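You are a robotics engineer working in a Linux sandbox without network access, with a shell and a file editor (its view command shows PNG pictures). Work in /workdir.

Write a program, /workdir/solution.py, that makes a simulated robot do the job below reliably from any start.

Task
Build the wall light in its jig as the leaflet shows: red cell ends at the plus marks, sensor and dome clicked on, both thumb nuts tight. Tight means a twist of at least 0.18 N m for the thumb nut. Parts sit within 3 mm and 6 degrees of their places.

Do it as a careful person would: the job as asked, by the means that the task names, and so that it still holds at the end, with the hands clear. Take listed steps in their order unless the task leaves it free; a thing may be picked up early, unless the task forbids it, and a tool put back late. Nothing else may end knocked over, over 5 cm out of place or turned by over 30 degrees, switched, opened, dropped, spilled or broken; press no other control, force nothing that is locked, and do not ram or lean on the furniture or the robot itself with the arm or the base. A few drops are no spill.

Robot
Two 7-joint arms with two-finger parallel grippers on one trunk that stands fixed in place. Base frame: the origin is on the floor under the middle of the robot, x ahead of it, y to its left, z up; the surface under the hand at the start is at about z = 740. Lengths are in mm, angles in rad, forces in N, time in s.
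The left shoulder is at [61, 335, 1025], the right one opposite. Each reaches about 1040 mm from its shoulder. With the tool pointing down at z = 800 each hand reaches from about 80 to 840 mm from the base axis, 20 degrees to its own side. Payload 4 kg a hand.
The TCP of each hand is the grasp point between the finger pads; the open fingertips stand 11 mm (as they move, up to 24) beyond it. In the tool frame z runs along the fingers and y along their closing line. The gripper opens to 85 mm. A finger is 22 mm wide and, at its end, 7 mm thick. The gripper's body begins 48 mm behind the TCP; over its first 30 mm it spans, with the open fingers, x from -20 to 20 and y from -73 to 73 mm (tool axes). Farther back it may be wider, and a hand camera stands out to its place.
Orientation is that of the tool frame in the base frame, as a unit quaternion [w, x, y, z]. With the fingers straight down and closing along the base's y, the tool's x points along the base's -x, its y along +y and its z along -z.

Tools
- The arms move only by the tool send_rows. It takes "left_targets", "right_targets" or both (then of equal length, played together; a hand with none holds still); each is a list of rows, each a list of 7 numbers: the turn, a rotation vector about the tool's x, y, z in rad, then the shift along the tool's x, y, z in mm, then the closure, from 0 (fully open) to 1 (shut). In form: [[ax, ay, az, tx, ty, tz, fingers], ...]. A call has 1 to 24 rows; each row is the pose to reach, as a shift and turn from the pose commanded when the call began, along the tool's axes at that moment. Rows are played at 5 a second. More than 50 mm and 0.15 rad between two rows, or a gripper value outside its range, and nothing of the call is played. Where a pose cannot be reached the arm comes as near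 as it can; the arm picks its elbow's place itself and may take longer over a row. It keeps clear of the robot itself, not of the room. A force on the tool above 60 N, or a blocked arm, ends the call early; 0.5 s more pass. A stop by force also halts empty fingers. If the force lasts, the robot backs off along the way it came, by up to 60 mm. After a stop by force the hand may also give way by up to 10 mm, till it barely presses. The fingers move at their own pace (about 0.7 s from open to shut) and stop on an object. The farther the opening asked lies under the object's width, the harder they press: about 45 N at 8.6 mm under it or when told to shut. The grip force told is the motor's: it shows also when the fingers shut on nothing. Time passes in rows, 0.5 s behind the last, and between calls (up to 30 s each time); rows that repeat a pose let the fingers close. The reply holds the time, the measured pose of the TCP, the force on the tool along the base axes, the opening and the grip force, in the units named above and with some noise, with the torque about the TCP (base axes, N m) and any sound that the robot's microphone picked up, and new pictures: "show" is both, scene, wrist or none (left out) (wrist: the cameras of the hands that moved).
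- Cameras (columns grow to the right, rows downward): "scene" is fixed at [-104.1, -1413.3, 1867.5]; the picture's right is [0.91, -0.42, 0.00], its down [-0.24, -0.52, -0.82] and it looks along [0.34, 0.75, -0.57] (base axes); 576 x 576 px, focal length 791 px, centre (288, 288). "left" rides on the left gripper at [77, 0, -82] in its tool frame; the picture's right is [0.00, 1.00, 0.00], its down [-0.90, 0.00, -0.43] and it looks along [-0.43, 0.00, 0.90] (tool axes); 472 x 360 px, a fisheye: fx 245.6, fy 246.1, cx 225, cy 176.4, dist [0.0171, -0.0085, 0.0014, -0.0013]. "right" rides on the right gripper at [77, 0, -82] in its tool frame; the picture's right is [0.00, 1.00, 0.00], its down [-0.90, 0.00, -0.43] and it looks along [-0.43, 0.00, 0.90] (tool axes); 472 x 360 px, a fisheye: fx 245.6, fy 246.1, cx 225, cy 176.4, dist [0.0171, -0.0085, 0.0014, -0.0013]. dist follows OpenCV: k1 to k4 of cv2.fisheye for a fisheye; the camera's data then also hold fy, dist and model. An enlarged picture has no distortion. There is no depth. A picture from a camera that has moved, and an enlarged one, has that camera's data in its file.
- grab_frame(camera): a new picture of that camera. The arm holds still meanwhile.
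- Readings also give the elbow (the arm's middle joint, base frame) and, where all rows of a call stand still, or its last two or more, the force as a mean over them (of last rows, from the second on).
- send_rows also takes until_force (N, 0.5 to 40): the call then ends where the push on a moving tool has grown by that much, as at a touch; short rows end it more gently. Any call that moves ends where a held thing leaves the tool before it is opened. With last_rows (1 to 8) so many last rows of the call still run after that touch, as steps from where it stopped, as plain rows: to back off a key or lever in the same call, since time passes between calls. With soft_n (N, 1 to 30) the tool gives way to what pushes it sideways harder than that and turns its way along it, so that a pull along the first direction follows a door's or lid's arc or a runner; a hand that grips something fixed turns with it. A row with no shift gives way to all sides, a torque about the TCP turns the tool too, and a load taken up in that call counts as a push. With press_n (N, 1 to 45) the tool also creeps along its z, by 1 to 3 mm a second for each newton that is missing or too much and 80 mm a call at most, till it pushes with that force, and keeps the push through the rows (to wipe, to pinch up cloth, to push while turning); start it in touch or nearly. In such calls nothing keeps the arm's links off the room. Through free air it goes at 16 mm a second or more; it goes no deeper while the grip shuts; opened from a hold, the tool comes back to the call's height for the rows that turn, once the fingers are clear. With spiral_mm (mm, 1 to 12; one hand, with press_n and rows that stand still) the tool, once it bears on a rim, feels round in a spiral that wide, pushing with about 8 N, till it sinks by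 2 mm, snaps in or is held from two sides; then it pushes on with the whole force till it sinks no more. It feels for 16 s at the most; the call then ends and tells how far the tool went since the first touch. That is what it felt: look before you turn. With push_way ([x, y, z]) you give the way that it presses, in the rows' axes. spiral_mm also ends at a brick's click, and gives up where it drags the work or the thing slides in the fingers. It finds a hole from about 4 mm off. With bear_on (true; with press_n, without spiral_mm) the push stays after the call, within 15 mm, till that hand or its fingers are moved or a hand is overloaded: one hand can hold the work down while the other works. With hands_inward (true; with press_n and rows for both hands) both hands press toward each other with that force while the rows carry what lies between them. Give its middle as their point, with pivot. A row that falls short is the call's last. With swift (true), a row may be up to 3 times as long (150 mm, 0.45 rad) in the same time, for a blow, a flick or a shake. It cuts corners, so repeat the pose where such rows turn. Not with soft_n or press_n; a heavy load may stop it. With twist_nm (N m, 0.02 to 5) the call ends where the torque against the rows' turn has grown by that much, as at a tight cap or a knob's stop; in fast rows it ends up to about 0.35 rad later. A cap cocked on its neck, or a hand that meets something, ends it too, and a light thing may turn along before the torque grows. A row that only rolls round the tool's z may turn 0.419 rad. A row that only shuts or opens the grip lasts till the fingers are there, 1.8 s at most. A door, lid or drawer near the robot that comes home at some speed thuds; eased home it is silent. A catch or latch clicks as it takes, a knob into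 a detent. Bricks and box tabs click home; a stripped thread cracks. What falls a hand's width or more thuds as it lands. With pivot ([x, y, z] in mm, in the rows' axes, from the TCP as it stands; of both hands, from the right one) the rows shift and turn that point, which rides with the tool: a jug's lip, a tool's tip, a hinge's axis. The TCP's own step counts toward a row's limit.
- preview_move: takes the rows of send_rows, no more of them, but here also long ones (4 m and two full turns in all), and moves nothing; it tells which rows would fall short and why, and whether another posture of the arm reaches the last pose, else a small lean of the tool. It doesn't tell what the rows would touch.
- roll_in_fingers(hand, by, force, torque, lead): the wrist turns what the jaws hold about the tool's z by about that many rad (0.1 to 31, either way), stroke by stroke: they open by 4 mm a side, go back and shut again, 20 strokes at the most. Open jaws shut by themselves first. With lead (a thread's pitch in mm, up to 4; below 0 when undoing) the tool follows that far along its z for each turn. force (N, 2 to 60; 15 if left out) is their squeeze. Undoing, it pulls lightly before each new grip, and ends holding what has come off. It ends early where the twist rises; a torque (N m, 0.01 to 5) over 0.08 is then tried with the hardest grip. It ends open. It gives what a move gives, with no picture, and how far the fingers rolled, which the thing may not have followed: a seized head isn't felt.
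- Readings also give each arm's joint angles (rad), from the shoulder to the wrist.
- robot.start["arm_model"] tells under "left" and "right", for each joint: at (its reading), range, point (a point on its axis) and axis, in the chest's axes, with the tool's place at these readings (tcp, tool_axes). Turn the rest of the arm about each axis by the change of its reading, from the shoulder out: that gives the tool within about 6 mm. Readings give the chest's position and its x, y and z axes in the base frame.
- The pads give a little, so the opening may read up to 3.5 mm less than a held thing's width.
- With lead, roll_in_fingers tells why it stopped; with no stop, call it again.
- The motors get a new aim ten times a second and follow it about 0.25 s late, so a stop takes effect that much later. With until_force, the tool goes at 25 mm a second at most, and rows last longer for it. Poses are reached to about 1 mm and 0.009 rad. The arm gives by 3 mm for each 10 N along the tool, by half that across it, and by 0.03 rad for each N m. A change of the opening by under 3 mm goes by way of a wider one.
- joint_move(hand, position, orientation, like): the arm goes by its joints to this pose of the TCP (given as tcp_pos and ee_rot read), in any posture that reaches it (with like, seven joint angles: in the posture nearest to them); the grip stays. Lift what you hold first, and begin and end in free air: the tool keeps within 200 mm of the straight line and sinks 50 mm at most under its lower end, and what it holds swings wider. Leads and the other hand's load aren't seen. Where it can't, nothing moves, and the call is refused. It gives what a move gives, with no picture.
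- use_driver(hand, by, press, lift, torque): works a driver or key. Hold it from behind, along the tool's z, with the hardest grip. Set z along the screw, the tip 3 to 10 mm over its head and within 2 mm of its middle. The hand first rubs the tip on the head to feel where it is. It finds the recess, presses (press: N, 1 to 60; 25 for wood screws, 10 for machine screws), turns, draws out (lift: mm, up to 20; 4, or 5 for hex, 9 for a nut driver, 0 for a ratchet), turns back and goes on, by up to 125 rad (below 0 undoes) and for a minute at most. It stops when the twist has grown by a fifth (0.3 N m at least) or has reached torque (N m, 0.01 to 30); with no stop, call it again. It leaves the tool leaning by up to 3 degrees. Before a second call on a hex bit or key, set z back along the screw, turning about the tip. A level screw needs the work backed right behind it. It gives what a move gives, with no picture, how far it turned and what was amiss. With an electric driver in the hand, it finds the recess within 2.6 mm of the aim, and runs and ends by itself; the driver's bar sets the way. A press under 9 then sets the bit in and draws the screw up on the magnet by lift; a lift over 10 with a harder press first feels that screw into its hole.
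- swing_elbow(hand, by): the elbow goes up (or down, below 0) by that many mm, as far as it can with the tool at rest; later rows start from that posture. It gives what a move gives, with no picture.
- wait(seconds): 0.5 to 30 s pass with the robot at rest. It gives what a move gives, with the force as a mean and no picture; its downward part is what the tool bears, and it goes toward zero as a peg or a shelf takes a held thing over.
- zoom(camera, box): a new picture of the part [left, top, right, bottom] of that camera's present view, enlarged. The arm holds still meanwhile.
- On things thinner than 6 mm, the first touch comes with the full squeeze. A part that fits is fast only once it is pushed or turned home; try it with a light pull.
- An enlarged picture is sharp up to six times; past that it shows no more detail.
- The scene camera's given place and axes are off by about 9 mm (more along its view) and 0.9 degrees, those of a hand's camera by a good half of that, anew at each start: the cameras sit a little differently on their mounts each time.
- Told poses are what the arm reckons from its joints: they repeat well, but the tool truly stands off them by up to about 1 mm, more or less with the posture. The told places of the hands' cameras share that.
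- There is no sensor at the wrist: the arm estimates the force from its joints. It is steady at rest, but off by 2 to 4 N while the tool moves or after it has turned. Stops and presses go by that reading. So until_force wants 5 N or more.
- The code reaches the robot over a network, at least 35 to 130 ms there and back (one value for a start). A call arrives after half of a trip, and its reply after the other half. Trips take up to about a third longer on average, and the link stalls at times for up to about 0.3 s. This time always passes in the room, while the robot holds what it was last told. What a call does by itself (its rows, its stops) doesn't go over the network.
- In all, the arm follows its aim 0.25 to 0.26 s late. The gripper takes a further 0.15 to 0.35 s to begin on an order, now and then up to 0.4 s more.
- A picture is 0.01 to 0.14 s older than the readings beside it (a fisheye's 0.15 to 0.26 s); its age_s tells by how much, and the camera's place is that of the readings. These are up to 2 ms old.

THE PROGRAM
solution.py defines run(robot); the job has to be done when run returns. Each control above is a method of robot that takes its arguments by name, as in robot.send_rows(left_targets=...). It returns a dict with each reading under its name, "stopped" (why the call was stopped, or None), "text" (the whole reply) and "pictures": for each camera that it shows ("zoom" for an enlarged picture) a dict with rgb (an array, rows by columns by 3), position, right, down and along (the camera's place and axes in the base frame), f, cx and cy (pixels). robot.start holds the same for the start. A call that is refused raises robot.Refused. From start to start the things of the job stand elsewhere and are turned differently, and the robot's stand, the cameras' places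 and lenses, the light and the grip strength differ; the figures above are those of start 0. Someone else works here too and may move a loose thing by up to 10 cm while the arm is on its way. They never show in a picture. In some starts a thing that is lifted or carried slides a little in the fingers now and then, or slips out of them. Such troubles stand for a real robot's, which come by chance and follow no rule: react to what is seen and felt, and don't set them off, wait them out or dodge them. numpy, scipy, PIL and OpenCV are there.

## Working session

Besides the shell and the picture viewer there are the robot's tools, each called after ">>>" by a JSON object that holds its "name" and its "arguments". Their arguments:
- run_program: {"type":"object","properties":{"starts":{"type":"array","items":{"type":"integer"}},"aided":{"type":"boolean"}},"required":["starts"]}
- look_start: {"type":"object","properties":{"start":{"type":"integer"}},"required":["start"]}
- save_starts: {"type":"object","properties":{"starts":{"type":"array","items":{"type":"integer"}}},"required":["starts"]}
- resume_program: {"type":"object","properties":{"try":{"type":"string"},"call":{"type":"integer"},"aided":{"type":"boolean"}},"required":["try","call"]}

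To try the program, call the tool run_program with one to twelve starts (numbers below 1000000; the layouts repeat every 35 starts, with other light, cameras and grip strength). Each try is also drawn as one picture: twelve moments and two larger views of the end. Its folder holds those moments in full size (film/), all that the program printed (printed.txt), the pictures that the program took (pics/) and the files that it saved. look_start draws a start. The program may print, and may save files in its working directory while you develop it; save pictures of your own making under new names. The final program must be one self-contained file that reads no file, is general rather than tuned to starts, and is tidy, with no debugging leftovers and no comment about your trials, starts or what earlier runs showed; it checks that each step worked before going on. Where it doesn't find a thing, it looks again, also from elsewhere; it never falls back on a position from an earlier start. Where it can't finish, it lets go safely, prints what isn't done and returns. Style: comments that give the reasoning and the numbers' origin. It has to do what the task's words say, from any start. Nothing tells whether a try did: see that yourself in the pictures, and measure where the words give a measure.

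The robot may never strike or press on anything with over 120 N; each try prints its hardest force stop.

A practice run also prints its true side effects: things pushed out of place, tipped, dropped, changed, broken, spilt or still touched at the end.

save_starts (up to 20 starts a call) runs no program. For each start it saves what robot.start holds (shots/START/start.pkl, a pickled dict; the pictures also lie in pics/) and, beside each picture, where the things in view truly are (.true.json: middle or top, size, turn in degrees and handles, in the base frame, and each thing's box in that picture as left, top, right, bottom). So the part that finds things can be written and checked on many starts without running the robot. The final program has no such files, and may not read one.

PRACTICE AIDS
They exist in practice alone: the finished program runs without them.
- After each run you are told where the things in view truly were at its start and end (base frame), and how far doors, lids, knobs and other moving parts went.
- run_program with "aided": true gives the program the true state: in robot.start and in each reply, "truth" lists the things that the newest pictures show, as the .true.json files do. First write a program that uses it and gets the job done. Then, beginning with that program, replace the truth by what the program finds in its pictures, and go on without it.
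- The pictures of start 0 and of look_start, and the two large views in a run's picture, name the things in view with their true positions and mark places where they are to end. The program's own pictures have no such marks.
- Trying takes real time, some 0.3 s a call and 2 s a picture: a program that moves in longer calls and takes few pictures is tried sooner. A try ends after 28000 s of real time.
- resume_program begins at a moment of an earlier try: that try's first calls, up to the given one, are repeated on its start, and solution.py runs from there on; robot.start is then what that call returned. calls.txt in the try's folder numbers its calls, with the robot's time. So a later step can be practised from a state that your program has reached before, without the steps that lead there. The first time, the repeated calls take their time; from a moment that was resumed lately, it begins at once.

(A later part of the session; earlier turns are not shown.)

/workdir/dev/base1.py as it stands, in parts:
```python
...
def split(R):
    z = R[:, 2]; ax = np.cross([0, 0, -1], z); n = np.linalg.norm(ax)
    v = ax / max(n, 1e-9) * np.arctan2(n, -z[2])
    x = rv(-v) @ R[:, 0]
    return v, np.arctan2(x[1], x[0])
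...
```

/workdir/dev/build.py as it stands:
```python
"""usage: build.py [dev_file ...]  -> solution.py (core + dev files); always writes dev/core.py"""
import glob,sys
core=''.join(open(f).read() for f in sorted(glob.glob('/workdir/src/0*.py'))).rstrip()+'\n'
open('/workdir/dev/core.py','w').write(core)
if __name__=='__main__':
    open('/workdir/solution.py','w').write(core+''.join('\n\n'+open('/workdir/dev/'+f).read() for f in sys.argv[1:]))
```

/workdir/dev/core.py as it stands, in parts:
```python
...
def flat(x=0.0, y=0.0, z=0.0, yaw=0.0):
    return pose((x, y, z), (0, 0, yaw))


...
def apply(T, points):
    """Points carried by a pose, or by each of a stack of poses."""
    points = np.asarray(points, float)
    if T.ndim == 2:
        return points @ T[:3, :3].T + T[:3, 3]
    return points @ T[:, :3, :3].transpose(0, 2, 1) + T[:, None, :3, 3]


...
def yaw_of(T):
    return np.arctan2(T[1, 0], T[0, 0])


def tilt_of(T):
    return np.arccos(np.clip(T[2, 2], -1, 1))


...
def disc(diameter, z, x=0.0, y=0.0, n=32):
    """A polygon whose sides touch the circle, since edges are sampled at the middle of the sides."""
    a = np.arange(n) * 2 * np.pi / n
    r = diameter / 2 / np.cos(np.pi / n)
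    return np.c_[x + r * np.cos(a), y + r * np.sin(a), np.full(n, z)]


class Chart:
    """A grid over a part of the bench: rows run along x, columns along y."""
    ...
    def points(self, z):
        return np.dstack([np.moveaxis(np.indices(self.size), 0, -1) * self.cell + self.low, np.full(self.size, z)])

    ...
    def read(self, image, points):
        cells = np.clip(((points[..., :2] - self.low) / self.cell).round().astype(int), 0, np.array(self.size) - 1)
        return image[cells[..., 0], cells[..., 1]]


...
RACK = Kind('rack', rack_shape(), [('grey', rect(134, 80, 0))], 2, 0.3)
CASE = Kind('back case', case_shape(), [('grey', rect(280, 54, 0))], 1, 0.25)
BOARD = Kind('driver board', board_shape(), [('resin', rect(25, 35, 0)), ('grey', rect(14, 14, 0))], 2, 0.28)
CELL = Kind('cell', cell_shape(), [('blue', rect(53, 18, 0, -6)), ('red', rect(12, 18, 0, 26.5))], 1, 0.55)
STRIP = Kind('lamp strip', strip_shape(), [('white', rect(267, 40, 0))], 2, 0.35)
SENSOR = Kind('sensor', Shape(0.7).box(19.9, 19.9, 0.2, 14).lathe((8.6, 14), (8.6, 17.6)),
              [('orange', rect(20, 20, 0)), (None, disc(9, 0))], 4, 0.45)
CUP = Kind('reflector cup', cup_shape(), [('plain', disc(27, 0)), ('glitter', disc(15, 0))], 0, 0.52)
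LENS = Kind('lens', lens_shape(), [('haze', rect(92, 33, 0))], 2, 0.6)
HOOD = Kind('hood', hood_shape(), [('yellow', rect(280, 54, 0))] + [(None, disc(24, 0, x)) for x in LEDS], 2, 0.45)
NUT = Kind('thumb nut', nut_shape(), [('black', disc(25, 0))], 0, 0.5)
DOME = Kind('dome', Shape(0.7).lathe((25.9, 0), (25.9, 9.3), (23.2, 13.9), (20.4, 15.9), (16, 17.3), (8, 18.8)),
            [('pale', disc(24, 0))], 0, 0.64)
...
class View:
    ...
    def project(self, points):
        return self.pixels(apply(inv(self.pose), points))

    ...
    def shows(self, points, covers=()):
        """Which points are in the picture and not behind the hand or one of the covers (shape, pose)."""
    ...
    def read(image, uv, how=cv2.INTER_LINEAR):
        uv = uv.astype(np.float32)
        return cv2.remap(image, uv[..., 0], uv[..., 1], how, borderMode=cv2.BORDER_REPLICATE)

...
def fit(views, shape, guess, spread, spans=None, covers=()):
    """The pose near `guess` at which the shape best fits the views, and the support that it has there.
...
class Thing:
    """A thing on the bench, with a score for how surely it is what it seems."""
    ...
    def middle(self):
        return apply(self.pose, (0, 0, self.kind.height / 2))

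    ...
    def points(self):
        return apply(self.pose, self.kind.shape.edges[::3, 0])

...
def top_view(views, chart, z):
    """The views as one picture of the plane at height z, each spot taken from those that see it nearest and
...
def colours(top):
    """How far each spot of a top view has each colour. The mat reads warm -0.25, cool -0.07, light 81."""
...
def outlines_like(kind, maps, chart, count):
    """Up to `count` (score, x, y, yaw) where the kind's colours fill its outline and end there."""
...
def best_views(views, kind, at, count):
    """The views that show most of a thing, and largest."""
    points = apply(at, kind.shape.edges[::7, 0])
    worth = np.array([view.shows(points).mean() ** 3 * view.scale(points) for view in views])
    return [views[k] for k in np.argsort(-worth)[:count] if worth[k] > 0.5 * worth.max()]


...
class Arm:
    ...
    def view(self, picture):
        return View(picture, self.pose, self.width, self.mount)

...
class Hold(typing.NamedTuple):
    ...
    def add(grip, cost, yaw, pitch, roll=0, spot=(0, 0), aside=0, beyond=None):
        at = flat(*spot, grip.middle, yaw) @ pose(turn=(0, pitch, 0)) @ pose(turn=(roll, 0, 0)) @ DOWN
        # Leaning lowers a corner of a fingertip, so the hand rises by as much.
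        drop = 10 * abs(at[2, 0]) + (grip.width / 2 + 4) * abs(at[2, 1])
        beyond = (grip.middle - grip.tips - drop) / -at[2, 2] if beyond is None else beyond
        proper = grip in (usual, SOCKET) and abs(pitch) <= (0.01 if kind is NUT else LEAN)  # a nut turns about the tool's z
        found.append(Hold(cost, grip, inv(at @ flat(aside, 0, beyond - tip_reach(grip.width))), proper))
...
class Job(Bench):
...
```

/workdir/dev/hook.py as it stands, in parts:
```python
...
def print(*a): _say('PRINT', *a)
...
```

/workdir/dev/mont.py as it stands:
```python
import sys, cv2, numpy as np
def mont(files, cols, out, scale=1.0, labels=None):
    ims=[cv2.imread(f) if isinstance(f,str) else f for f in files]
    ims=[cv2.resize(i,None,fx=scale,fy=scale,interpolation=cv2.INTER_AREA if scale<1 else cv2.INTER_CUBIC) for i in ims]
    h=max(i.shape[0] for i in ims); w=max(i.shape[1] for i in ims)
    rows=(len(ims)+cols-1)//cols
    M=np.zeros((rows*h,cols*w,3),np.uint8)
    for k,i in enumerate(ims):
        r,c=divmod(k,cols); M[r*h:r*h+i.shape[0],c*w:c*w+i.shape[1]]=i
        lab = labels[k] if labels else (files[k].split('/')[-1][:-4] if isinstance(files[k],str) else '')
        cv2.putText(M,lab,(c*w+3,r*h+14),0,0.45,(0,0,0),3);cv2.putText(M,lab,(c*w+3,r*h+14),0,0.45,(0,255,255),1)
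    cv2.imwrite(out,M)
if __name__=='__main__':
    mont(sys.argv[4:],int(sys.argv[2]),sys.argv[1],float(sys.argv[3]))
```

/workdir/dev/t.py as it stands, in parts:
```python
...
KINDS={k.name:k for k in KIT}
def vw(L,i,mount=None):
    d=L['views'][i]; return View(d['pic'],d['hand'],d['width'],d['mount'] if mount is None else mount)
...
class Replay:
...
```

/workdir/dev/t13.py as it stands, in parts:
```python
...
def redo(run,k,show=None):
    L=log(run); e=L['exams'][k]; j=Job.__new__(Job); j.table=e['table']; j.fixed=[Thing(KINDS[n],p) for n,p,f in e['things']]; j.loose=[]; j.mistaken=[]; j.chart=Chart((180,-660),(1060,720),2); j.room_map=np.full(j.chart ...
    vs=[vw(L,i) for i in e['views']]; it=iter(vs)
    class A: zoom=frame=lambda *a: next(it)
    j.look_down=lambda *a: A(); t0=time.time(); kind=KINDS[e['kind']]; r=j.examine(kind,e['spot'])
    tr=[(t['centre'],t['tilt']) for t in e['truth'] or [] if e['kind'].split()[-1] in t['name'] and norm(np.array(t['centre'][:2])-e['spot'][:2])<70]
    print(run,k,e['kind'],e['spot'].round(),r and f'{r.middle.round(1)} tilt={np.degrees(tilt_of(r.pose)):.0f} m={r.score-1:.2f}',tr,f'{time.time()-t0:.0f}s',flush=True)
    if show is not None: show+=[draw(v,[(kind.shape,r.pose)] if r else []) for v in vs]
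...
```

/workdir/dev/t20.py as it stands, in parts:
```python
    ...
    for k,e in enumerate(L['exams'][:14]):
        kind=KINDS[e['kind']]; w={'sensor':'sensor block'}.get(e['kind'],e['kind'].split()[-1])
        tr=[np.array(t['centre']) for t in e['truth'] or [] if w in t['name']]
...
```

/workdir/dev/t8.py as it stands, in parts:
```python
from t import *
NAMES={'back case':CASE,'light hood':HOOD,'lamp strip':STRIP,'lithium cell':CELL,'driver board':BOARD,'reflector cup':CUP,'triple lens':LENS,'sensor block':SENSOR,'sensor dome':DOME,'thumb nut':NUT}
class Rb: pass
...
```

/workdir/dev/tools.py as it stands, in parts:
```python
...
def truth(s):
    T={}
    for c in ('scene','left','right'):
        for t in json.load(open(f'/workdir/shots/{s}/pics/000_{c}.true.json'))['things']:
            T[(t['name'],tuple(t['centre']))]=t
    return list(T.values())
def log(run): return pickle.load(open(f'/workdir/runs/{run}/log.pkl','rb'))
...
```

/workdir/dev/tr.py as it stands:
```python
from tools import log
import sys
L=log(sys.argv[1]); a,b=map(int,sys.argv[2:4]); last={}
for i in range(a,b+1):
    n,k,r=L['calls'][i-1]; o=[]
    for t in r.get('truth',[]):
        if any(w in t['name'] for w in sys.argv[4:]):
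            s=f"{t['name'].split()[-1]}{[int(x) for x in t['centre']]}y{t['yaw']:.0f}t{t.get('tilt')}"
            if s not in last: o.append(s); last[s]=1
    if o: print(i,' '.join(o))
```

```bash
cd /workdir/dev; cat tools.py | head -60; cat ik.py; python - <<'E'
from tools import *
L=log('024_start18')
am=L['start']['arm_model']
for s in am: print(s, np.array(am[s]['range']).round(2).tolist(), am[s]['at'])
last=None
for i,(n,k,r) in enumerate(L['calls'][:116]):
    j=r.get('right_joint angles')
    if j is not None and (last is None or np.abs(np.array(j)-last).max()>0.02):
        print(i+1,n,np.round(j,2),np.round(r['right_tcp_pos']),np.round(r['right_elbow'])); last=np.array(j)
E
python tr.py 024_start0 262 320 dome
```

```text
import json, glob, pickle, numpy as np, cv2, sys
sys.path.insert(0,'/workdir/dev')
from mont import mont
from scipy.spatial.transform import Rotation as Rot
np.set_printoptions(suppress=True, precision=3, linewidth=200)
def loadpic(path):
    d=json.load(open(path[:-4]+'.json')); d['rgb']=cv2.imread(path)[:,:,::-1].copy(); return d
class Cam:
    def __init__(s,d,fix=None):
        if isinstance(d,str): d=loadpic(d)
        s.d=d; s.rgb=d['rgb']; s.p=np.array(d['position'],float)
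        s.R=Rot.from_matrix(np.array([d['right'],d['down'],d['along']],float).T).as_matrix()
        if fix is not None:
            s.p=s.p+s.R@fix[:3]; s.R=s.R@Rot.from_rotvec(fix[3:6]).as_matrix()
        s.f=np.array([d['f'],d.get('fy',d['f'])]); s.c=np.array([d['cx'],d['cy']]); s.k=d.get('dist') if d.get('model')=='fisheye' else None
    def proj(s,P):
        q=(np.asarray(P,float)-s.p)@s.R
        if s.k is None: return q[...,:2]/np.maximum(q[...,2:],1e-6)*s.f+s.c
        r=np.hypot(q[...,0],q[...,1])+1e-9; t=np.arctan2(r,q[...,2]); k=s.k
        td=t*(1+k[0]*t**2+k[1]*t**4+k[2]*t**6+k[3]*t**8)
        return q[...,:2]*(td/r)[...,None]*s.f+s.c
    def ray(s,uv):
        m=(np.asarray(uv,float)-s.c)/s.f
        if s.k is None: q=np.concatenate([m,np.ones_like(m[...,:1])],-1)
        else:
            td=np.linalg.norm(m,axis=-1)+1e-9; t=td.copy(); k=s.k
            for _ in range(8): t=td/(1+k[0]*t**2+k[1]*t**4+k[2]*t**6+k[3]*t**8)
            q=np.concatenate([m*(np.sin(t)/td)[...,None],np.cos(t)[...,None]],-1)
        return q@s.R.T
    def hit(s,uv,z):
        d=s.ray(uv); return s.p+d*((z-s.p[2])/d[...,2:])
    def ortho(s,x0,x1,y0,y1,z,res):
        X,Y=np.meshgrid(np.arange(x0,x1,res),np.arange(y0,y1,res),indexing='ij')
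        uv=s.proj(np.stack([X,Y,np.full_like(X,z,dtype=float)],-1)).astype(np.float32)
        return cv2.remap(s.rgb,uv[...,0],uv[...,1],cv2.INTER_LINEAR)
def truth(s):
    T={}
    for c in ('scene','left','right'):
        for t in json.load(open(f'/workdir/shots/{s}/pics/000_{c}.true.json'))['things']:
            T[(t['name'],tuple(t['centre']))]=t
    return list(T.values())
def log(run): return pickle.load(open(f'/workdir/runs/{run}/log.pkl','rb'))
def showlog(run, idx, cols=4, scale=1, out='/workdir/tmp/m.png'):
    L=log(run); idx=list(idx) if idx is not None else range(len(L)); mont([L[i]['rgb'][:,:,::-1].copy() for i in idx],cols,out,scale,[f"{i} {L[i].get('tag','')}" for i in idx])
from t import *
rows,model=pickle.load(open('/workdir/tmp/moves.pkl','rb'))
def fk(side,q):
    m=model[side]; T=np.eye(4); P=[];A=[]
    for p,a,d in zip(np.array(m['point']),np.array(m['axis']),np.array(q)-m['at']):
        P.append(apply(T,p)); A.append(T[:3,:3]@a)
        T=T@pose(p)@pose(turn=a*d)@pose(-p)
    return flat(z=1024.9)@T@pose(m['tcp'],np.array(m['tool_axes']).T),np.array(P)+(0,0,1024.9),np.array(A)
def track(side,q,poses,W=np.ones(7)):
    q=np.array(q,float); out=[]
    for g in poses:
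        for it in range(40):
            T,P,A=fk(side,q); e=np.r_[(g-T)[:3,3]/1000,turn_of(g@inv(T))]
            if norm(e)<1e-3: break
            J=np.r_[np.cross(A,T[:3,3]-P).T/1000,A.T]*W
            d=W*(J.T@np.linalg.solve(J@J.T+1e-5*np.eye(6),e)); q+=d*min(1,0.1/abs(d).max())
        out.append((q.copy(),P[3]))
    return out
if __name__=='__main__':
    big=[r for r in rows if len(r['rows'])>8 and not r['stopped'] and norm(np.subtract(r['p0'],r['p1']))>150][::6]
    E=[]
    for r in big:
        T0=fk(r['side'],r['q0'])[0]
        o=track(r['side'],r['q0'],[T0@pose(x[3:6],x[:3]) for x in r['rows']])
        E.append((norm(o[-1][1]-r['e1']),abs(o[-1][0]-r['q1']).max()))
    print(len(E),np.percentile(E,[25,50,75,90,100],axis=0))
    def off(r,q):
        T,P,A=fk(r['side'],q); w=P[5]-P[1]; return (P[3]-P[1]-Arm.highest_elbow(w))@unit(np.cross(UP,w))*(1 if r['side']=='left' else -1)
    D=np.array([(off(r,r['q0']),off(r,r['q1'])) for r in rows])
    print(np.percentile(D[:,1],[0,1,5,25,50,75,95,99,100]),np.percentile(D[:,1]-D[:,0],[0,1,5,95,99,100]))
    for k in np.argsort(-abs(D[:,1]-D[:,0]))[:16]:
        r=rows[k]; print(r['run'],r['i'],r['side'],D[k].round(),np.round(r['p0']),np.round(r['p1']),np.round(r['q0'],1),np.round(r['q1'],1))
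left [[-3.05, 3.05], [-2.2, 2.2], [-3.05, 3.05], [0.03, 2.53], [-3.05, 3.05], [-2.04, 2.04], [-3.05, 3.05]] [0.22462, 0.62029, -0.46373, 1.20375, 0.26896, 1.37497, 2.47592]
right [[-3.05, 3.05], [-2.2, 2.2], [-3.05, 3.05], [0.03, 2.53], [-3.05, 3.05], [-2.04, 2.04], [-3.05, 3.05]] [2.11743, -0.68539, 1.36397, 1.6331, 0.67143, 1.65073, 2.39424]
1 send_rows [ 2.13 -0.66  1.46  1.92  0.67  1.36  2.04] [ 400. -300.  990.] [ 203. -538. 1362.]
4 send_rows [ 2.62 -0.96  2.14  0.94  0.76  1.56  1.47] [ 670. -410.  960.] [ 365. -486. 1270.]
5 send_rows [ 3.05 -1.    2.14  0.84  0.78  1.6   1.31] [ 670. -170.  960.] [ 411. -347. 1257.]
6 send_rows [ 2.22 -0.4   2.4   2.07  0.37  0.81  0.25] [ 400. -430.  889.] [ 170. -447. 1414.]
7 swing_elbow [ 2.32 -0.37  2.53  2.06  0.3   0.79  0.34] [ 400. -430.  889.] [ 174. -428. 1418.]
48 send_rows [ 3.06 -1.16  1.63  1.73  1.18  1.46 -0.63] [428. -36. 858.] [ 443. -349. 1198.]
49 swing_elbow [ 3.06 -1.14  1.65  1.73  1.16  1.44 -0.62] [428. -36. 858.] [ 440. -348. 1204.]
52 send_rows [ 3.05 -1.08  1.6   1.67  1.09  1.5  -0.58] [428. -36. 902.] [ 428. -350. 1229.]
53 send_rows [ 3.06 -1.05  1.63  1.66  1.06  1.48 -0.59] [431. -33. 905.] [ 422. -347. 1239.]
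55 send_rows [ 3.06 -1.11  1.56  1.64  1.12  1.54 -0.55] [439. -32. 907.] [ 434. -349. 1216.]
56 swing_elbow [ 3.06 -1.04  1.65  1.63  1.05  1.46 -0.49] [439. -32. 908.] [ 420. -347. 1243.]
57 send_rows [ 3.06 -1.07  1.63  1.59  1.07  1.49 -0.47] [453. -30. 910.] [ 425. -347. 1234.]
59 send_rows [ 1.92 -1.02  1.48  2.07  1.04  1.39 -0.52] [ 400. -430.  889.] [ 191. -661. 1249.]
60 swing_elbow [ 2.3  -0.38  2.51  2.06  0.3   0.8   0.33] [ 400. -430.  889.] [ 174. -432. 1417.]
77 send_rows [ 3.06 -1.3   1.63  1.15  1.2   1.68 -1.01] [580. -76. 861.] [ 463. -351. 1144.]
80 send_rows [ 3.06 -1.26  1.64  1.13  1.17  1.69 -1.  ] [581. -78. 876.] [ 459. -351. 1158.]
83 send_rows [ 3.06 -1.26  1.65  1.13  1.17  1.68 -1.03] [584. -77. 878.] [ 458. -350. 1160.]
87 send_rows [ 2.3  -1.22  1.39  1.92  1.14  1.62 -0.91] [ 453. -328.  886.] [ 330. -615. 1177.]
88 swing_elbow [ 2.69 -0.47  2.6   1.92  0.3   0.87 -0.02] [ 453. -328.  886.] [ 235. -396. 1402.]
89 send_rows [ 2.34 -0.36  2.57  2.06  0.27  0.79  0.36] [ 399. -430.  890.] [ 174. -422. 1420.]
112 send_rows [ 3.06 -0.83  2.03  1.8   0.83  1.08 -3.06] [424. -66. 861.] [ 366. -341. 1314.]
115 send_rows [ 3.03 -0.76  1.97  1.74  0.76  1.17 -3.  ] [424. -66. 907.] [ 346. -349. 1333.]
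116 send_rows [ 3.06 -0.96  1.66  1.61  0.96  1.46 -3.06] [429. -32. 935.] [ 401. -346. 1271.]
```

```bash
cd /workdir/dev; python - <<'E'
from tools import *
for s in range(37):
    S=pickle.load(open(f'/workdir/shots/{s}/start.pkl','rb'))
    print(s,np.round(S['left_joint angles'],1),np.round(S['right_joint angles'],1),np.round(S['left_tcp_pos']),np.round(S['right_tcp_pos']))
E
```

```text
0 [ 0.1  0.3 -0.5  1.4  0.2  1.4  2.5] [-0.9  0.7 -1.6  1.6  0.7  1.5  2.4] [ 438.  138. 1076.] [ 443. -315. 1043.]
1 [-0.6  0.5 -1.2  1.6  0.5  1.4  2.5] [ 0.1  0.3 -0.6  1.4  0.2  1.5  2.5] [ 469.  275. 1020.] [ 439. -138. 1088.]
2 [-0.2  0.5 -0.7  1.5  0.3  1.3  2.6] [-0.5  0.4 -1.3  1.5  0.4  1.5  2.4] [ 502.  208. 1009.] [ 413. -201. 1086.]
3 [-0.9  0.5 -1.5  1.6  0.5  1.5  2.5] [ 0.1  0.4 -0.6  1.5  0.2  1.4  2.4] [ 444.  314. 1067.] [ 444. -120. 1048.]
4 [ 0.   0.3 -0.6  1.5  0.2  1.4  2.5] [-0.4  0.5 -1.1  1.4  0.5  1.5  2.5] [ 434.  149. 1072.] [ 493. -229. 1066.]
5 [-0.5  0.4 -1.   1.5  0.4  1.4  2.6] [-0.5  0.4 -1.3  1.6  0.4  1.5  2.4] [ 479.  258. 1060.] [ 413. -203. 1078.]
6 [ 0.   0.6 -0.6  1.4  0.3  1.3  2.5] [-0.1  0.3 -0.8  1.5  0.2  1.4  2.5] [524. 144. 984.] [ 430. -164. 1062.]
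7 [ 0.1  0.6 -0.6  1.2  0.3  1.4  2.5] [-0.6  0.6 -1.3  1.5  0.6  1.5  2.5] [ 531.  114. 1019.] [ 475. -266. 1067.]
8 [ 0.1  0.6 -0.6  1.4  0.3  1.3  2.5] [-0.3  0.3 -0.8  1.5  0.2  1.4  2.5] [526. 138. 986.] [ 421. -185. 1070.]
9 [-0.1  0.5 -0.6  1.4  0.3  1.4  2.6] [-0.4  0.6 -1.   1.5  0.5  1.3  2.5] [ 514.  177. 1027.] [ 496. -222.  988.]
10 [ 0.4  0.5 -0.4  1.4  0.2  1.3  2.4] [-0.7  0.7 -1.2  1.5  0.6  1.4  2.6] [ 456.   59. 1008.] [ 527. -339.  999.]
11 [ 0.1  0.6 -0.6  1.3  0.3  1.4  2.4] [-0.6  0.6 -1.3  1.5  0.6  1.5  2.4] [534. 102. 992.] [ 477. -260. 1048.]
12 [-0.4  0.5 -1.1  1.4  0.5  1.5  2.5] [-0.4  0.5 -1.1  1.4  0.5  1.5  2.5] [ 493.  228. 1064.] [ 494. -227. 1055.]
13 [ 0.   0.5 -0.6  1.3  0.3  1.3  2.5] [-0.4  0.5 -1.1  1.4  0.5  1.5  2.5] [ 523.  148. 1005.] [ 496. -222. 1065.]
14 [ 0.2  0.4 -0.4  1.4  0.2  1.4  2.5] [-0.4  0.6 -1.   1.6  0.5  1.3  2.4] [ 446.  107. 1042.] [ 493. -227.  984.]
15 [-0.6  0.7 -1.2  1.4  0.7  1.4  2.5] [-0.3  0.5 -0.9  1.4  0.4  1.4  2.5] [537. 324. 990.] [ 501. -212. 1046.]
16 [ 0.   0.6 -0.7  1.3  0.4  1.3  2.5] [-0.7  0.7 -1.5  1.6  0.7  1.5  2.3] [526. 138. 998.] [ 464. -283. 1019.]
17 [-0.4  0.6 -1.2  1.4  0.6  1.5  2.4] [-0.3  0.5 -1.   1.4  0.4  1.4  2.5] [ 497.  220. 1040.] [ 500. -214. 1045.]
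18 [ 0.2  0.6 -0.5  1.2  0.3  1.4  2.5] [ 2.1 -0.7  1.4  1.6  0.7  1.7  2.4] [ 537.   87. 1000.] [ 432. -331. 1075.]
19 [-0.2  0.4 -0.5  1.6  0.2  1.2  2.8] [-0.2  0.6 -0.9  1.4  0.4  1.3  2.5] [ 483.  249. 1002.] [ 511. -186. 1006.]
20 [-0.1  0.3 -0.7  1.5  0.2  1.4  2.5] [-0.4  0.6 -1.1  1.4  0.5  1.5  2.5] [ 427.  170. 1059.] [ 497. -221. 1055.]
21 [-0.1  0.5 -0.8  1.4  0.4  1.3  2.5] [-0.4  0.6 -1.1  1.4  0.5  1.4  2.4] [ 510.  185. 1002.] [ 500. -214. 1031.]
22 [-0.   0.3 -0.6  1.5  0.1  1.4  2.6] [-0.4  0.6 -1.1  1.5  0.5  1.4  2.5] [ 429.  164. 1080.] [ 491. -233. 1027.]
23 [-0.2  0.2 -0.7  1.6  0.2  1.4  2.6] [ 0.   0.4 -0.7  1.5  0.2  1.4  2.4] [ 419.  189. 1070.] [ 442. -126. 1054.]
24 [ 0.1  0.4 -0.6  1.4  0.2  1.4  2.4] [-0.6  0.6 -1.1  1.4  0.5  1.5  2.6] [ 448.  105. 1055.] [ 509. -304. 1041.]
25 [ 0.1  0.6 -0.6  1.3  0.3  1.4  2.5] [-0.8  0.6 -1.5  1.6  0.6  1.6  2.4] [ 529.  128. 1021.] [ 449. -306. 1062.]
26 [-0.5  0.5 -1.   1.4  0.4  1.5  2.6] [-0.5  0.6 -1.2  1.4  0.5  1.5  2.5] [ 482.  250. 1069.] [ 492. -231. 1062.]
27 [-0.1  0.5 -0.6  1.4  0.3  1.3  2.6] [-0.5  0.5 -1.   1.6  0.4  1.3  2.6] [ 511.  184. 1017.] [ 477. -260. 1012.]
28 [-0.1  0.5 -0.8  1.3  0.4  1.4  2.5] [-0.3  0.3 -0.9  1.5  0.2  1.4  2.5] [ 514.  176. 1031.] [ 419. -189. 1077.]
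29 [-0.4  0.4 -0.8  1.4  0.3  1.5  2.7] [ 0.   0.6 -0.7  1.3  0.4  1.4  2.5] [ 484.  248. 1073.] [ 526. -135. 1016.]
30 [-0.1  0.4 -0.4  1.5  0.2  1.3  2.8] [-0.4  0.6 -1.1  1.5  0.5  1.4  2.4] [ 492.  229. 1038.] [ 497. -221. 1010.]
31 [-0.3  0.6 -0.9  1.5  0.4  1.3  2.5] [-0.   0.4 -0.7  1.4  0.2  1.5  2.5] [500. 213. 984.] [ 439. -136. 1077.]
32 [-0.   0.3 -0.6  1.5  0.2  1.4  2.5] [-0.7  0.7 -1.4  1.6  0.7  1.5  2.4] [ 434.  151. 1056.] [ 467. -278. 1027.]
33 [-0.   0.2 -0.5  1.5  0.1  1.4  2.6] [-0.2  0.3 -0.8  1.5  0.2  1.5  2.5] [ 423.  181. 1086.] [ 423. -180. 1086.]
34 [ 0.2  0.3 -0.4  1.3  0.1  1.5  2.5] [-0.3  0.3 -0.8  1.5  0.2  1.4  2.6] [ 446.  113. 1086.] [ 418. -191. 1080.]
35 [-0.   0.5 -0.7  1.3  0.3  1.4  2.5] [-0.5  0.5 -1.2  1.4  0.5  1.5  2.5] [ 520.  156. 1028.] [ 487. -241. 1061.]
36 [-0.7  0.5 -1.2  1.5  0.4  1.5  2.6] [ 0.2  0.3 -0.4  1.3  0.1  1.5  2.5] [ 461.  288. 1062.] [ 446. -114. 1086.]
```

```bash
cd /workdir/dev; ls ../runs | tr '\n' ' '; ls; cat t.py; cat t15.py; cat t13.py; cat exp.py | head -40
```

```text
002_start1 004_start3 005_start3 006_start3 006_start38 007_start3 008_start0 008_start1 008_start10 008_start13 008_start18 008_start23 008_start26 008_start27 008_start3 008_start32 008_start6 008_start9 009_start11 009_start6 010_start11 010_start6 011_start11 011_start14 011_start6 012_start6 013_start14 014_start11 015_start11 016_start11 017_start1 017_start13 017_start18 017_start9 018_start13 019_start13 020_start0 020_start18 020_start21 020_start23 020_start26 020_start34 020_start6 020_start9 021_start9 022_start0 022_start23 023_start0 023_start1 023_start18 023_start23 023_start26 023_start34 023_start6 023_start9 024_start0 024_start18 024_start26 024_start34 base0.py
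base1.py
build.py
cal1.py
cal2.py
cal3.py
cal4.py
core.py
dim1.py
dim2.py
ed.py
exp.py
fast.py
hook.py
ik.py
mont.py
o.sh
r.sh
s.sh
sv.py
t.py
t1.py
t10.py
t11.py
t12.py
t13.py
t14.py
t15.py
t16.py
t17.py
t18.py
t19.py
t2.py
t20.py
t21.py
t3.py
t4.py
t5.py
t6.py
t7.py
t8.py
t9.py
tools.py
tr.py
tri1.py
vis0.py
import build
from core import *
import core, pickle, time, sys, json
from tools import log, truth, mont
np.set_printoptions(suppress=True, precision=3, linewidth=200)
S12=(0,1,3,6,9,10,13,18,23,26,27,32)
def oldview(d,m=None): return View(d,pose(d['tp'],d['tR']),d['w'],NOM if m is None else m)
def draw(v,items,scale=1,crop=None):
    im=cv2.resize(np.ascontiguousarray(v.rgb[:,:,::-1]).astype(np.uint8),None,fx=scale,fy=scale,interpolation=cv2.INTER_CUBIC)
    for k,(sh,at,*cov) in enumerate(items):
        e=v.outline(sh,at,*cov)
        for u in (v.project(apply(at,e[:,0]))+.5)*scale-.5:
            if 0<=u[0]<im.shape[1]-1 and 0<=u[1]<im.shape[0]-1: im[int(round(u[1])),int(round(u[0]))]=[(255,0,255),(0,255,255),(0,0,255)][k%3]
    return im
NOM=pose([77,0,-82],Rotation.from_matrix(np.array([[0,1,0],[-.903,0,-.43],[-.43,0,.903]]).T).as_matrix())
def padfix(d): return mount_from_pads(oldview(d))
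KINDS={k.name:k for k in KIT}
def vw(L,i,mount=None):
    d=L['views'][i]; return View(d['pic'],d['hand'],d['width'],d['mount'] if mount is None else mount)
def covers_of(f):
    j=Job.__new__(Job); j.fixed=[Thing(KINDS[n],p) for n,p in f['others']]; j.loose=[]; return j.covers(Thing(KINDS[f['kind']],f['guess']))
def showviews(run,ids,cols=4,scale=1,out='/workdir/tmp/m.png',marks=True):
    L=log(run); ims=[]
    for i in ids: ims.append(draw(vw(L,i),[(KINDS[f['kind']].shape,f['at'],covers_of(f)) for f in L['fits'] if f['view']==i and marks],scale))
    mont(ims,cols,out,1,[str(i) for i in ids])
class Replay:
    class Refused(Exception): pass
    def __init__(s,run): L=log(run); s.start=L['start']; s.calls=list(L['calls'])
    def __getattr__(s,n):
        def g(**k):
            m,_,r=s.calls.pop(0); assert m==n,(m,n); return r
        return g
from t import *
import glob
for d in sorted(sum((glob.glob(f'/workdir/runs/{a}_*') for a in sys.argv[1:]),[])):
    run=d.split('/')[-1]; L=log(run); E={'left':[],'right':[]}
    for f in L['fits']:
        k=KINDS[f['kind']]
        if f['spread'][0]==9 and f['match']>0.8 and k in (CUP,NUT,DOME,SENSOR,BOARD):
            v=L['views'][f['view']]; V=vw(L,f['view'])
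            at,s=fit([V],k.shape,f['at'],(9,9,9,0,0,0.02*bool(k.ways)))
            mid=Thing(k,at).middle; tr=[np.array(t['centre']) for t in L['calls'][v['call']-1][2].get('truth',[])]
            if not tr: continue
            c=min(tr,key=lambda c:norm(c-mid)); e=mid-c; e[2]=at[2,3]-740
            if norm(e)<8: E[v['side']].append(V.hand[:3,:3].T@e)
    print(run,*[f'{s} n={len(e)} {np.mean(e,0).round(1)} sd {np.std(e,0).round(1)}' for s,e in E.items() if e])
from t import *
def redo(run,k,show=None):
    L=log(run); e=L['exams'][k]; j=Job.__new__(Job); j.table=e['table']; j.fixed=[Thing(KINDS[n],p) for n,p,f in e['things']]; j.loose=[]; j.mistaken=[]; j.chart=Chart((180,-660),(1060,720),2); j.room_map=np.full(j.chart.size,1000.)
    vs=[vw(L,i) for i in e['views']]; it=iter(vs)
    class A: zoom=frame=lambda *a: next(it)
    j.look_down=lambda *a: A(); t0=time.time(); kind=KINDS[e['kind']]; r=j.examine(kind,e['spot'])
    tr=[(t['centre'],t['tilt']) for t in e['truth'] or [] if e['kind'].split()[-1] in t['name'] and norm(np.array(t['centre'][:2])-e['spot'][:2])<70]
    print(run,k,e['kind'],e['spot'].round(),r and f'{r.middle.round(1)} tilt={np.degrees(tilt_of(r.pose)):.0f} m={r.score-1:.2f}',tr,f'{time.time()-t0:.0f}s',flush=True)
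    if show is not None: show+=[draw(v,[(kind.shape,r.pose)] if r else []) for v in vs]
if __name__=='__main__':
    ims=[]
    for k in sys.argv[2:]: redo(sys.argv[1],int(k),ims)
    mont(ims,4,'/workdir/tmp/m.png',1)
def _exp(job):
    job.survey()
    near,far=sorted((t for t in job.loose if t.kind is LENS),key=lambda t:t.middle[0])
    def tr(arm,t): arm.zoom(t.points,25); _say('  TRUTH',[(x['centre'],x['yaw'],x.get('tilt')) for x in _R[-1][2]['truth'] if 'lens' in x['name'] and norm(x['centre']-t.middle)<130],arm.force)
    arm=job.arms[1]; job.clear_of(arm)
    at=max(alike(LENS,far.pose),key=lambda a:a[0,1]); out=at[:3,1]
    lean=0.35
    hand=hand_pose(apply(at,(0,16.4+12,2.5)),yaw_of(at)+np.pi/2,lean*np.cross(out,UP))@flat(11,0,-tip_reach(40))
    arm.asked=40; arm.travel(raised(hand,40),860); tr(arm,far); arm.lower(hand,9)
    for k in range(3):
        arm.play([pose(-out*d)@arm.aim for d in (6,12,18,24,30,30)]); tr(arm,far)
    arm.move(pose(out*8+UP*5)@arm.aim); arm.let_go(); tr(arm,far)
    arm=job.arms[0 if near.middle[1]>-50 else 1]; job.clear_of(arm)
    for roll in (0.12,0.16,0.2,0.23):
        def H():
            hs=[]
            for at in alike(LENS,near.pose):
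                h=at@flat(z=9.5)@pose(turn=(roll*np.sign(at[0,1]),0,0))@DOWN
                low=apply(h,hand_points(33)[0])[:,2].min()
                hs.append(h@flat(z=(low-740)/np.cos(roll)))
            return min(hs,key=arm.strain)
        arm.asked=45; arm.travel(raised(H(),HOVER),840)
        near.pose,m=job.measure(arm.zoom(near.points,14),near,(9,9,1,.003,.003,.1),(10,10,0,0,0,.1))
        hand=H(); arm.lower(hand,9); arm.set_opening(24); _say('closed',roll,arm.width,arm.squeeze); tr(arm,near)
        arm.play(plumb(arm.aim,hand[2,3]+25,10)); a=arm.aim; arm.play([flat(x)@a for x in (20,40,20,0,0)]); _say('  shaken',arm.width,arm.squeeze); tr(arm,near)
        arm.lower(raised(hand,1),9); arm.let_go(); tr(arm,near)
Job.build=_exp
```

```bash
cd /workdir/dev; cat > t22.py <<'E'
from t import *
import glob
NAME={'back case':'back case','light hood':'hood','lamp strip':'lamp strip','lithium cell':'cell','driver board':'driver board','reflector cup':'reflector cup','triple lens':'lens','sensor block':'sensor','sensor dome':'dome','thumb nut':'thumb nut'}
def start_truth(L,s):
    T={tuple(np.round(t['centre'][:2])):NAME[t['name']] for t in truth(s%35) if t['name'] in NAME}
    for r in [L['start']]+[c[2] for c in L['calls'][:5]]:
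        for t in r.get('truth') or []:
            if t['name'] in NAME and all(norm(np.subtract(t['centre'][:2],k))>3 for k in T): T[tuple(np.round(t['centre'][:2]))]=NAME[t['name']]
    return T
def survey(run):
    R=Replay(run); j=Job(R); got=[]
    f0=core.find_things
    def f(views,wanted,*a): got[:]=[views]; return f0(views,wanted,*a)
    core.find_things=f
    for a in j.arms: a.joints=abs(a.joints)*0+0.5
    try: j.survey()
    finally: core.find_things=f0
    return j,got[0]
if __name__=='__main__':
    seen=set()
    for d in sorted(sum((glob.glob(f'/workdir/runs/{a}_*') for a in sys.argv[1:]),[]))[::-1]:
        run=d.split('/')[-1]; s=int(run.split('start')[1])
        if s in seen: continue
        seen.add(s); j,views=survey(run); T=start_truth(log(run),s); o=[]
        pickle.dump((views,T),open(f'/workdir/tmp/sv_{s}.pkl','wb'))
        for t in j.loose:
            k=min(T,key=lambda k:norm(t.middle[:2]-k))
            if norm(t.middle[:2]-k)>10 or T[k]!=t.kind.name: o.append(f'BAD {t.kind.name}{t.middle[:2].round()}{t.score:.2f}')
            elif t.score<1.5: o.append(f'{t.kind.name}{t.score:.2f}')
        print(run,len(j.loose),len(T),o,flush=True)
E
python t22.py 020 023 024
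```

```text
024_start34 19 17 ['BAD reflector cup[ 641. -577.]1.26', 'BAD thumb nut[ 522. -372.]1.87', 'BAD thumb nut[367. -71.]1.87']
024_start26 19 16 ['BAD thumb nut[ 573. -334.]1.98', 'BAD thumb nut[756. 539.]1.73', 'BAD dome[ 546. -234.]1.85']
024_start18 19 16 ['BAD thumb nut[648. 356.]1.94', 'BAD thumb nut[ 603. -444.]1.92', 'BAD dome[ 657. -413.]1.81']
024_start0 18 16 ['driver board1.41', 'BAD thumb nut[ 626. -426.]1.99', 'BAD thumb nut[592. 247.]1.94', 'BAD dome[ 622. -361.]1.94']
023_start9 19 16 ['BAD thumb nut[ 631. -272.]1.95', 'BAD thumb nut[706. 445.]1.90', 'BAD dome[ 825. -211.]1.82']
023_start6 19 16 ['BAD thumb nut[ 621. -430.]1.92', 'BAD thumb nut[721. 377.]1.86', 'BAD dome[ 680. -357.]1.91']
023_start23 19 16 ['BAD thumb nut[ 515. -146.]2.03', 'BAD thumb nut[623. 518.]1.92', 'BAD dome[ 811. -258.]2.04']
023_start1 19 16 ['BAD thumb nut[542. 542.]1.82', 'BAD thumb nut[ 746. -199.]1.69', 'BAD dome[ 593. -339.]1.92']
020_start21 19 16 ['BAD thumb nut[ 561. -227.]1.97', 'BAD thumb nut[722. 449.]1.91', 'BAD dome[699. -99.]1.86']
```

```bash
cd /workdir/dev; cat > t23.py <<'E'
from t import *
chart=Chart((180,-660),(1060,720),2)
ims=[]
for s,p in ((34,(367,-70)),(34,(697,417)),(0,(453,-118)),(0,(381,-140))):
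    views,T=pickle.load(open(f'/workdir/tmp/sv_{s}.pkl','rb'))
    top=top_view(views,chart,750); maps=colours(top)
    for kind in (CUP,NUT,DOME):
        c=outlines_like(kind,maps,chart,30)
        for n,(sc,x,y,yaw) in enumerate(c):
            if norm(np.subtract((x,y),p))<15: print(s,p,kind.name,n,round(sc,2),end=' ')
        g=flat(*p,740); seen=best_views(views,kind,g,2)
        print(kind.name,len(seen),round(fit(seen,kind.shape,g,(9,9,1,0,0,0),(9,9,0,0,0,0))[1]/kind.crisp,2))
    i,j=((np.array(p)-chart.low)/2).astype(int)
    ims.append(cv2.resize(top[i-25:i+25,j-25:j+25,::-1].clip(0,255).astype(np.uint8),(200,200),interpolation=cv2.INTER_CUBIC))
    for v in (seen*2)[:2]:
        u=v.project(np.array([*p,748.])); ims.append(cv2.resize(cv2.getRectSubPix(v.rgb[:,:,::-1].astype(np.uint8).copy(),(70,70),tuple(map(float,u))),(200,200),interpolation=cv2.INTER_CUBIC))
mont(ims,6,'/workdir/tmp/m.png',1)
E
python t23.py
```

```text
34 (367, -70) reflector cup 5 0.71 reflector cup 2 0.88
34 (367, -70) thumb nut 2 0.84 thumb nut 2 0.74
dome 2 0.58
34 (697, 417) reflector cup 11 0.39 reflector cup 2 0.76
34 (697, 417) thumb nut 0 0.86 thumb nut 2 0.84
dome 2 0.82
0 (453, -118) reflector cup 5 0.53 reflector cup 2 1.05
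0 (453, -118) thumb nut 0 0.91 thumb nut 2 0.81
dome 2 0.78
0 (381, -140) reflector cup 3 0.74 reflector cup 2 1.01
0 (381, -140) thumb nut 6 0.61 thumb nut 2 0.79
dome 2 0.75
```

View /workdir/tmp/m.png

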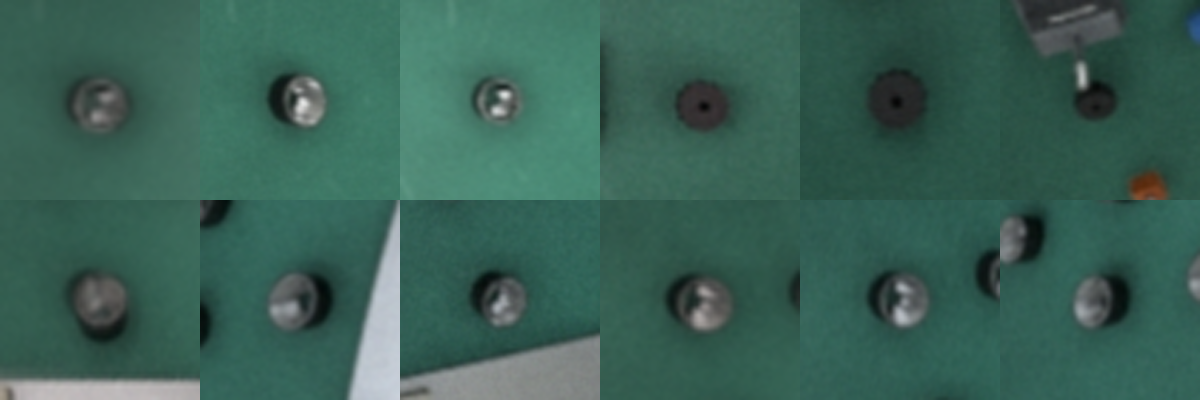

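```bash
cd /workdir/dev; cat > t24.py <<'E'
from t import *
import glob, collections
def lights(view,kind,at):
    pts=apply(at,np.concatenate([disc(d,kind.height-1,n=4*d//2) for d in (8,11,14,17)]))
    if view.shows(pts).mean()<0.9: return None
    r,g,b=view.rgb.transpose(2,0,1); mat=(g>1.3*r+5)&(g>b)
    ring=apply(at,disc(70,0,n=40)); c=view.read(view.rgb,view.project(ring)[None])[0]; ok=(c[:,1]>1.3*c[:,0]+5)&(c[:,1]>c[:,2])
    m=np.median(view.rgb[mat].mean(1))
    l=view.read(view.rgb,view.project(pts)[None])[0].mean(1)
    return np.r_[np.percentile(l,[10,50,90])/m, np.percentile(l,90)/np.percentile(l,10)]
D=collections.defaultdict(list); seen=set()
for d in sorted(glob.glob('/workdir/runs/0[12]*')):
    run=d.split('/')[-1]
    try: L=log(run); L['fits']
    except Exception: continue
    if int(run[:3])<14: continue
    for f in L['fits']:
        k=KINDS[f['kind']]
        if f['spread'][0]==9 and k in (CUP,NUT,DOME) and f['match']>(0.4 if int(run[:3])>22 else 0.7):
            x=lights(vw(L,f['view']),k,f['at'])
            if x is not None: D[k.name,'close'].append(x)
            if L['views'][0]['call']==0 and len(L['views'])>9 and L['views'][9]['call']<=5:
                for v in best_views([vw(L,i,L['views'][-1]['mount'] if 0 else next(w['mount'] for w in L['views'][10:]+L['views'][i:] if w['side']==L['views'][i]['side'])) for i in (0,1,2,3,6,7,8,9)],k,f['at'],2):
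                    at,m=fit([v],k.shape,f['at'],(3,3,0,0,0,0),(4,4,0,0,0,0))
                    x=lights(v,k,at)
                    if x is not None and m>0.25: D[k.name,'far'].append(x)
for k in sorted(D): print(k,len(D[k])); print(np.percentile(D[k],[0,5,50,95,100],axis=0).T.round(2))
E
python t24.py
```

```text
('dome', 'close') 10
[[1.66 1.66 1.77 2.   2.06]
 [1.95 1.97 2.08 2.33 2.42]
 [2.21 2.21 2.3  2.69 2.78]
 [1.2  1.21 1.33 1.4  1.4 ]]
('dome', 'far') 14
[[1.59 1.63 1.89 2.02 2.08]
 [1.9  1.98 2.17 2.28 2.31]
 [2.06 2.16 2.32 2.46 2.47]
 [1.18 1.18 1.24 1.38 1.4 ]]
('reflector cup', 'close') 62
[[0.33 0.47 0.56 0.66 1.  ]
 [1.38 1.47 1.6  2.03 2.15]
 [1.96 2.11 2.43 3.2  3.29]
 [3.07 3.49 4.26 5.92 8.05]]
('reflector cup', 'far') 116
[[0.36 0.47 0.65 0.99 1.1 ]
 [0.6  0.93 1.12 1.34 1.5 ]
 [1.26 1.36 1.65 2.17 2.77]
 [1.48 1.58 2.64 4.03 5.42]]
('thumb nut', 'close') 25
[[0.5  0.51 0.58 0.7  0.73]
 [0.53 0.55 0.62 0.75 0.76]
 [0.56 0.58 0.65 0.79 0.81]
 [1.08 1.08 1.14 1.22 1.33]]
('thumb nut', 'far') 36
[[0.32 0.38 0.56 0.77 0.77]
 [0.47 0.48 0.59 0.79 0.8 ]
 [0.49 0.51 0.62 0.82 0.82]
 [1.06 1.06 1.11 1.38 1.78]]
```

```bash
cd /workdir/dev; grep -h EXAMINE ../runs/02[0-4]*/out.txt | grep -v None | sed 's/  */ /g' | cut -c1-120 | head -40; grep -h -E "EXAMINE|PRINT" ../runs/023_start9/out.txt | head -5; python tr.py 023_start9 1 30 case strip
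```

```text
[162 275] EXAMINE#0 v62 reflector cup [ 452. -119. 748.] -> [ 452.6 -118.9 748. ] tilt=0 m=1.01 cpu=2
[200 335] EXAMINE#1 v75 lens [ 852. -362. 745.] -> [ 851.7 -361.3 745.2] tilt=0 m=1.28 cpu=7
[271 450] EXAMINE#2 v98 thumb nut [590. 247. 747.] -> [589.8 247.3 747.3] tilt=0 m=0.79 cpu=2
[49 105] EXAMINE#0 v21 driver board [431. -0. 749.] -> [430.7 -0.3 749. ] tilt=0 m=1.85 cpu=17
[137 270] EXAMINE#1 v46 lamp strip [349. -0. 755.] -> [349.1 -2. 763.8] tilt=11 m=1.76 cpu=11
[150 317] EXAMINE#3 v52 driver board [ 634. -134. 746.] -> [ 639.3 -171.9 789.1] tilt=120 m=0.75 cpu=15
[210 458] EXAMINE#15 v81 cell [312. 25. 748.] -> [353. 31. 757.5] tilt=4 m=0.87 cpu=3
[267 583] EXAMINE#26 v108 cell [416. 0. 749.] -> [414.2 -0.9 761.1] tilt=4 m=0.71 cpu=3
[234 382] EXAMINE#0 v87 thumb nut [ 564. -227. 747.] -> [ 563.3 -227.8 750.1] tilt=1 m=1.10 cpu=2
[131 233] EXAMINE#0 v51 reflector cup [ 446. -111. 748.] -> [ 445.3 -111.2 748. ] tilt=0 m=1.30 cpu=1
[209 377] EXAMINE#1 v76 lens [ 822. -164. 748.] -> [ 821.2 -163.8 742.5] tilt=1 m=1.16 cpu=9
[251 411] EXAMINE#0 v73 reflector cup [582. 230. 778.] -> [582. 235.7 779.7] tilt=0 m=0.93 cpu=2
[259 422] EXAMINE#1 v77 reflector cup [582. 201. 779.] -> [583.4 203.7 780.7] tilt=6 m=0.91 cpu=2
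[267 432] EXAMINE#2 v81 reflector cup [583. 170. 778.] -> [582.8 172.1 780.6] tilt=0 m=0.98 cpu=2
[366 610] EXAMINE#3 v115 dome [ 545. -234. 749.] -> [ 545.8 -234.8 749.4] tilt=0 m=0.86 cpu=1
[439 726] EXAMINE#4 v128 thumb nut [ 570. -334. 748.] -> [ 571.3 -332.2 747.3] tilt=0 m=0.79 cpu=2
[449 742] EXAMINE#5 v132 thumb nut [ 572. -331. 747.] -> [ 571.8 -332. 747.3] tilt=0 m=0.96 cpu=1
[459 756] EXAMINE#6 v136 thumb nut [ 570. -333. 747.] -> [ 571.7 -332.3 747.3] tilt=0 m=0.82 cpu=2
[469 771] EXAMINE#7 v140 thumb nut [ 572. -332. 747.] -> [ 571.5 -332.4 747.3] tilt=0 m=0.88 cpu=2
[505 828] EXAMINE#8 v149 thumb nut [757. 537. 748.] -> [756.1 536.6 747.3] tilt=0 m=0.77 cpu=2
[64 125] EXAMINE#0 v25 cell [505. 63. 748.] -> [512.9 40. 749.1] tilt=0 m=0.72 cpu=3
[242 473] EXAMINE#4 v89 hood [ 616. -117. 748.] -> [ 619.4 -164.9 760.4] tilt=0 m=0.94 cpu=11
[329 696] EXAMINE#15 v121 lens [ 418. -167. 748.] -> [ 421. -126.3 771.7] tilt=2 m=0.86 cpu=10
[390 890] EXAMINE#26 v150 lens [716. 191. 748.] -> [723.1 188.9 745.2] tilt=0 m=0.77 cpu=8
[400 915] EXAMINE#27 v154 lens [715. 143. 748.] -> [724. 188.7 746.2] tilt=11 m=0.78 cpu=9
[479 1147] EXAMINE#40 v191 lens [ 508. -618. 748.] -> [ 507.6 -603.7 751.6] tilt=25 m=0.95 cpu=11
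[491 1178] EXAMINE#41 v195 lens [ 409. -172. 748.] -> [ 423.2 -127.5 765.7] tilt=15 m=0.71 cpu=10
[504 1217] EXAMINE#42 v199 lens [ 405. -171. 748.] -> [ 420.8 -126.3 770.7] tilt=3 m=0.96 cpu=9
[521 1261] EXAMINE#44 v205 lens [ 421. -126. 771.] -> [ 423.4 -120.2 744.1] tilt=5 m=0.82 cpu=9
[532 1294] EXAMINE#45 v209 lens [ 505. -644. 748.] -> [ 507.7 -608.6 749.1] tilt=7 m=0.93 cpu=9
[594 1483] EXAMINE#56 v236 lens [ 398. -162. 748.] -> [ 421.9 -126.1 774.1] tilt=2 m=0.93 cpu=7
[609 1522] EXAMINE#57 v240 lens [ 395. -172. 748.] -> [ 416.8 -129.2 757. ] tilt=20 m=0.85 cpu=8
[619 1551] EXAMINE#58 v244 lens [ 403. -173. 748.] -> [ 420.9 -127.7 758.9] tilt=11 m=0.80 cpu=7
[630 1586] EXAMINE#59 v248 lens [ 386. -157. 748.] -> [ 417. -125.1 773.2] tilt=5 m=0.75 cpu=9
[642 1616] EXAMINE#60 v252 lens [ 382. -151. 748.] -> [ 411.9 -125.1 766.1] tilt=9 m=0.89 cpu=9
[652 1653] EXAMINE#61 v256 lens [ 379. -142. 748.] -> [ 411.7 -128.9 766.1] tilt=10 m=0.88 cpu=8
[665 1691] EXAMINE#62 v260 lens [ 383. -153. 748.] -> [ 412.1 -125.1 766.5] tilt=8 m=0.93 cpu=8
[109 216] EXAMINE#1 v43 lamp strip [637. 106. 754.] -> [636. 100.1 743.1] tilt=0 m=1.71 cpu=12
[121 247] EXAMINE#2 v47 lamp strip [637. 98. 755.] -> [636.5 100.1 743.1] tilt=0 m=1.64 cpu=12
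[133 278] EXAMINE#3 v51 lamp strip [632. 100. 748.] -> [636.4 100.7 743.1] tilt=0 m=1.65 cpu=10
[13 33] PRINT Trying again: the back case left the fingers on the way.
[21 43] EXAMINE#0 v15 back case [704.  42. 748.] -> None cpu=19
[28 73] EXAMINE#1 v18 back case [632. 136. 748.] -> None cpu=18
[32 96] EXAMINE#2 v20 back case [533.  64. 746.] -> None cpu=19
[36 120] EXAMINE#3 v22 back case [533. 164. 746.] -> None cpu=19
1 case[811, 327, 771]y0t0 strip[717, 127, 755]y-90t0
11 case[811, 327, 771]y-1t0
13 case[645, 97, 781]y-61t2 strip[638, 97, 743]y-97t0
14 case[645, 97, 781]y-61t3
```

```bash
cd /workdir/dev; cat > t25.py <<'E'
from t13 import *
f0=core.fit_lengthwise
def fl(views,shape,g,cov):
    r=f0(views,shape,g,cov); print('  len',Thing(CASE,g).middle.round(),round(np.degrees(yaw_of(g))),'->',Thing(CASE,r[0]).middle.round(),round(r[1],2)); return r
core.fit_lengthwise=fl
for k in (0,1): redo('023_start9',k)
L=log('023_start9')
for k in (0,1):
    e=L['exams'][k]; vs=[vw(L,i) for i in e['views']]
    at,m=fit(vs,CASE.shape,flat(645,97,750.4,np.radians(-61)),(5,5,5,.1,.1,.1),(4,4,3,.05,.05,.02)); print(Thing(CASE,at).middle,m,np.degrees(tilt_of(at)),Thing(CASE,at).points[:,2].min())
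E
python t25.py
```

```text
  len [645.  97. 781.] -61 -> [645.  97. 781.] 0.17
  len [645.  97. 781.] -61 -> [645.  97. 781.] 0.17
023_start9 0 back case [704.  42. 748.] None [] 20s
  len [632. 113. 760.] 120 -> [632. 113. 760.] 0.13
  len [633. 114. 760.] 120 -> [633. 114. 760.] 0.13
  len [645.  98. 773.] -60 -> [645.  98. 773.] 0.19
023_start9 1 back case [632. 136. 748.] None [([645.0, 97.0, 781.0], 3)] 19s
[644.878  97.13  781.428] 0.1771288120993188 2.3875080202352605 746.9073387012724
[645.027  97.495 781.408] 0.27839722408061907 2.0896256218177065 747.3570119099669
```

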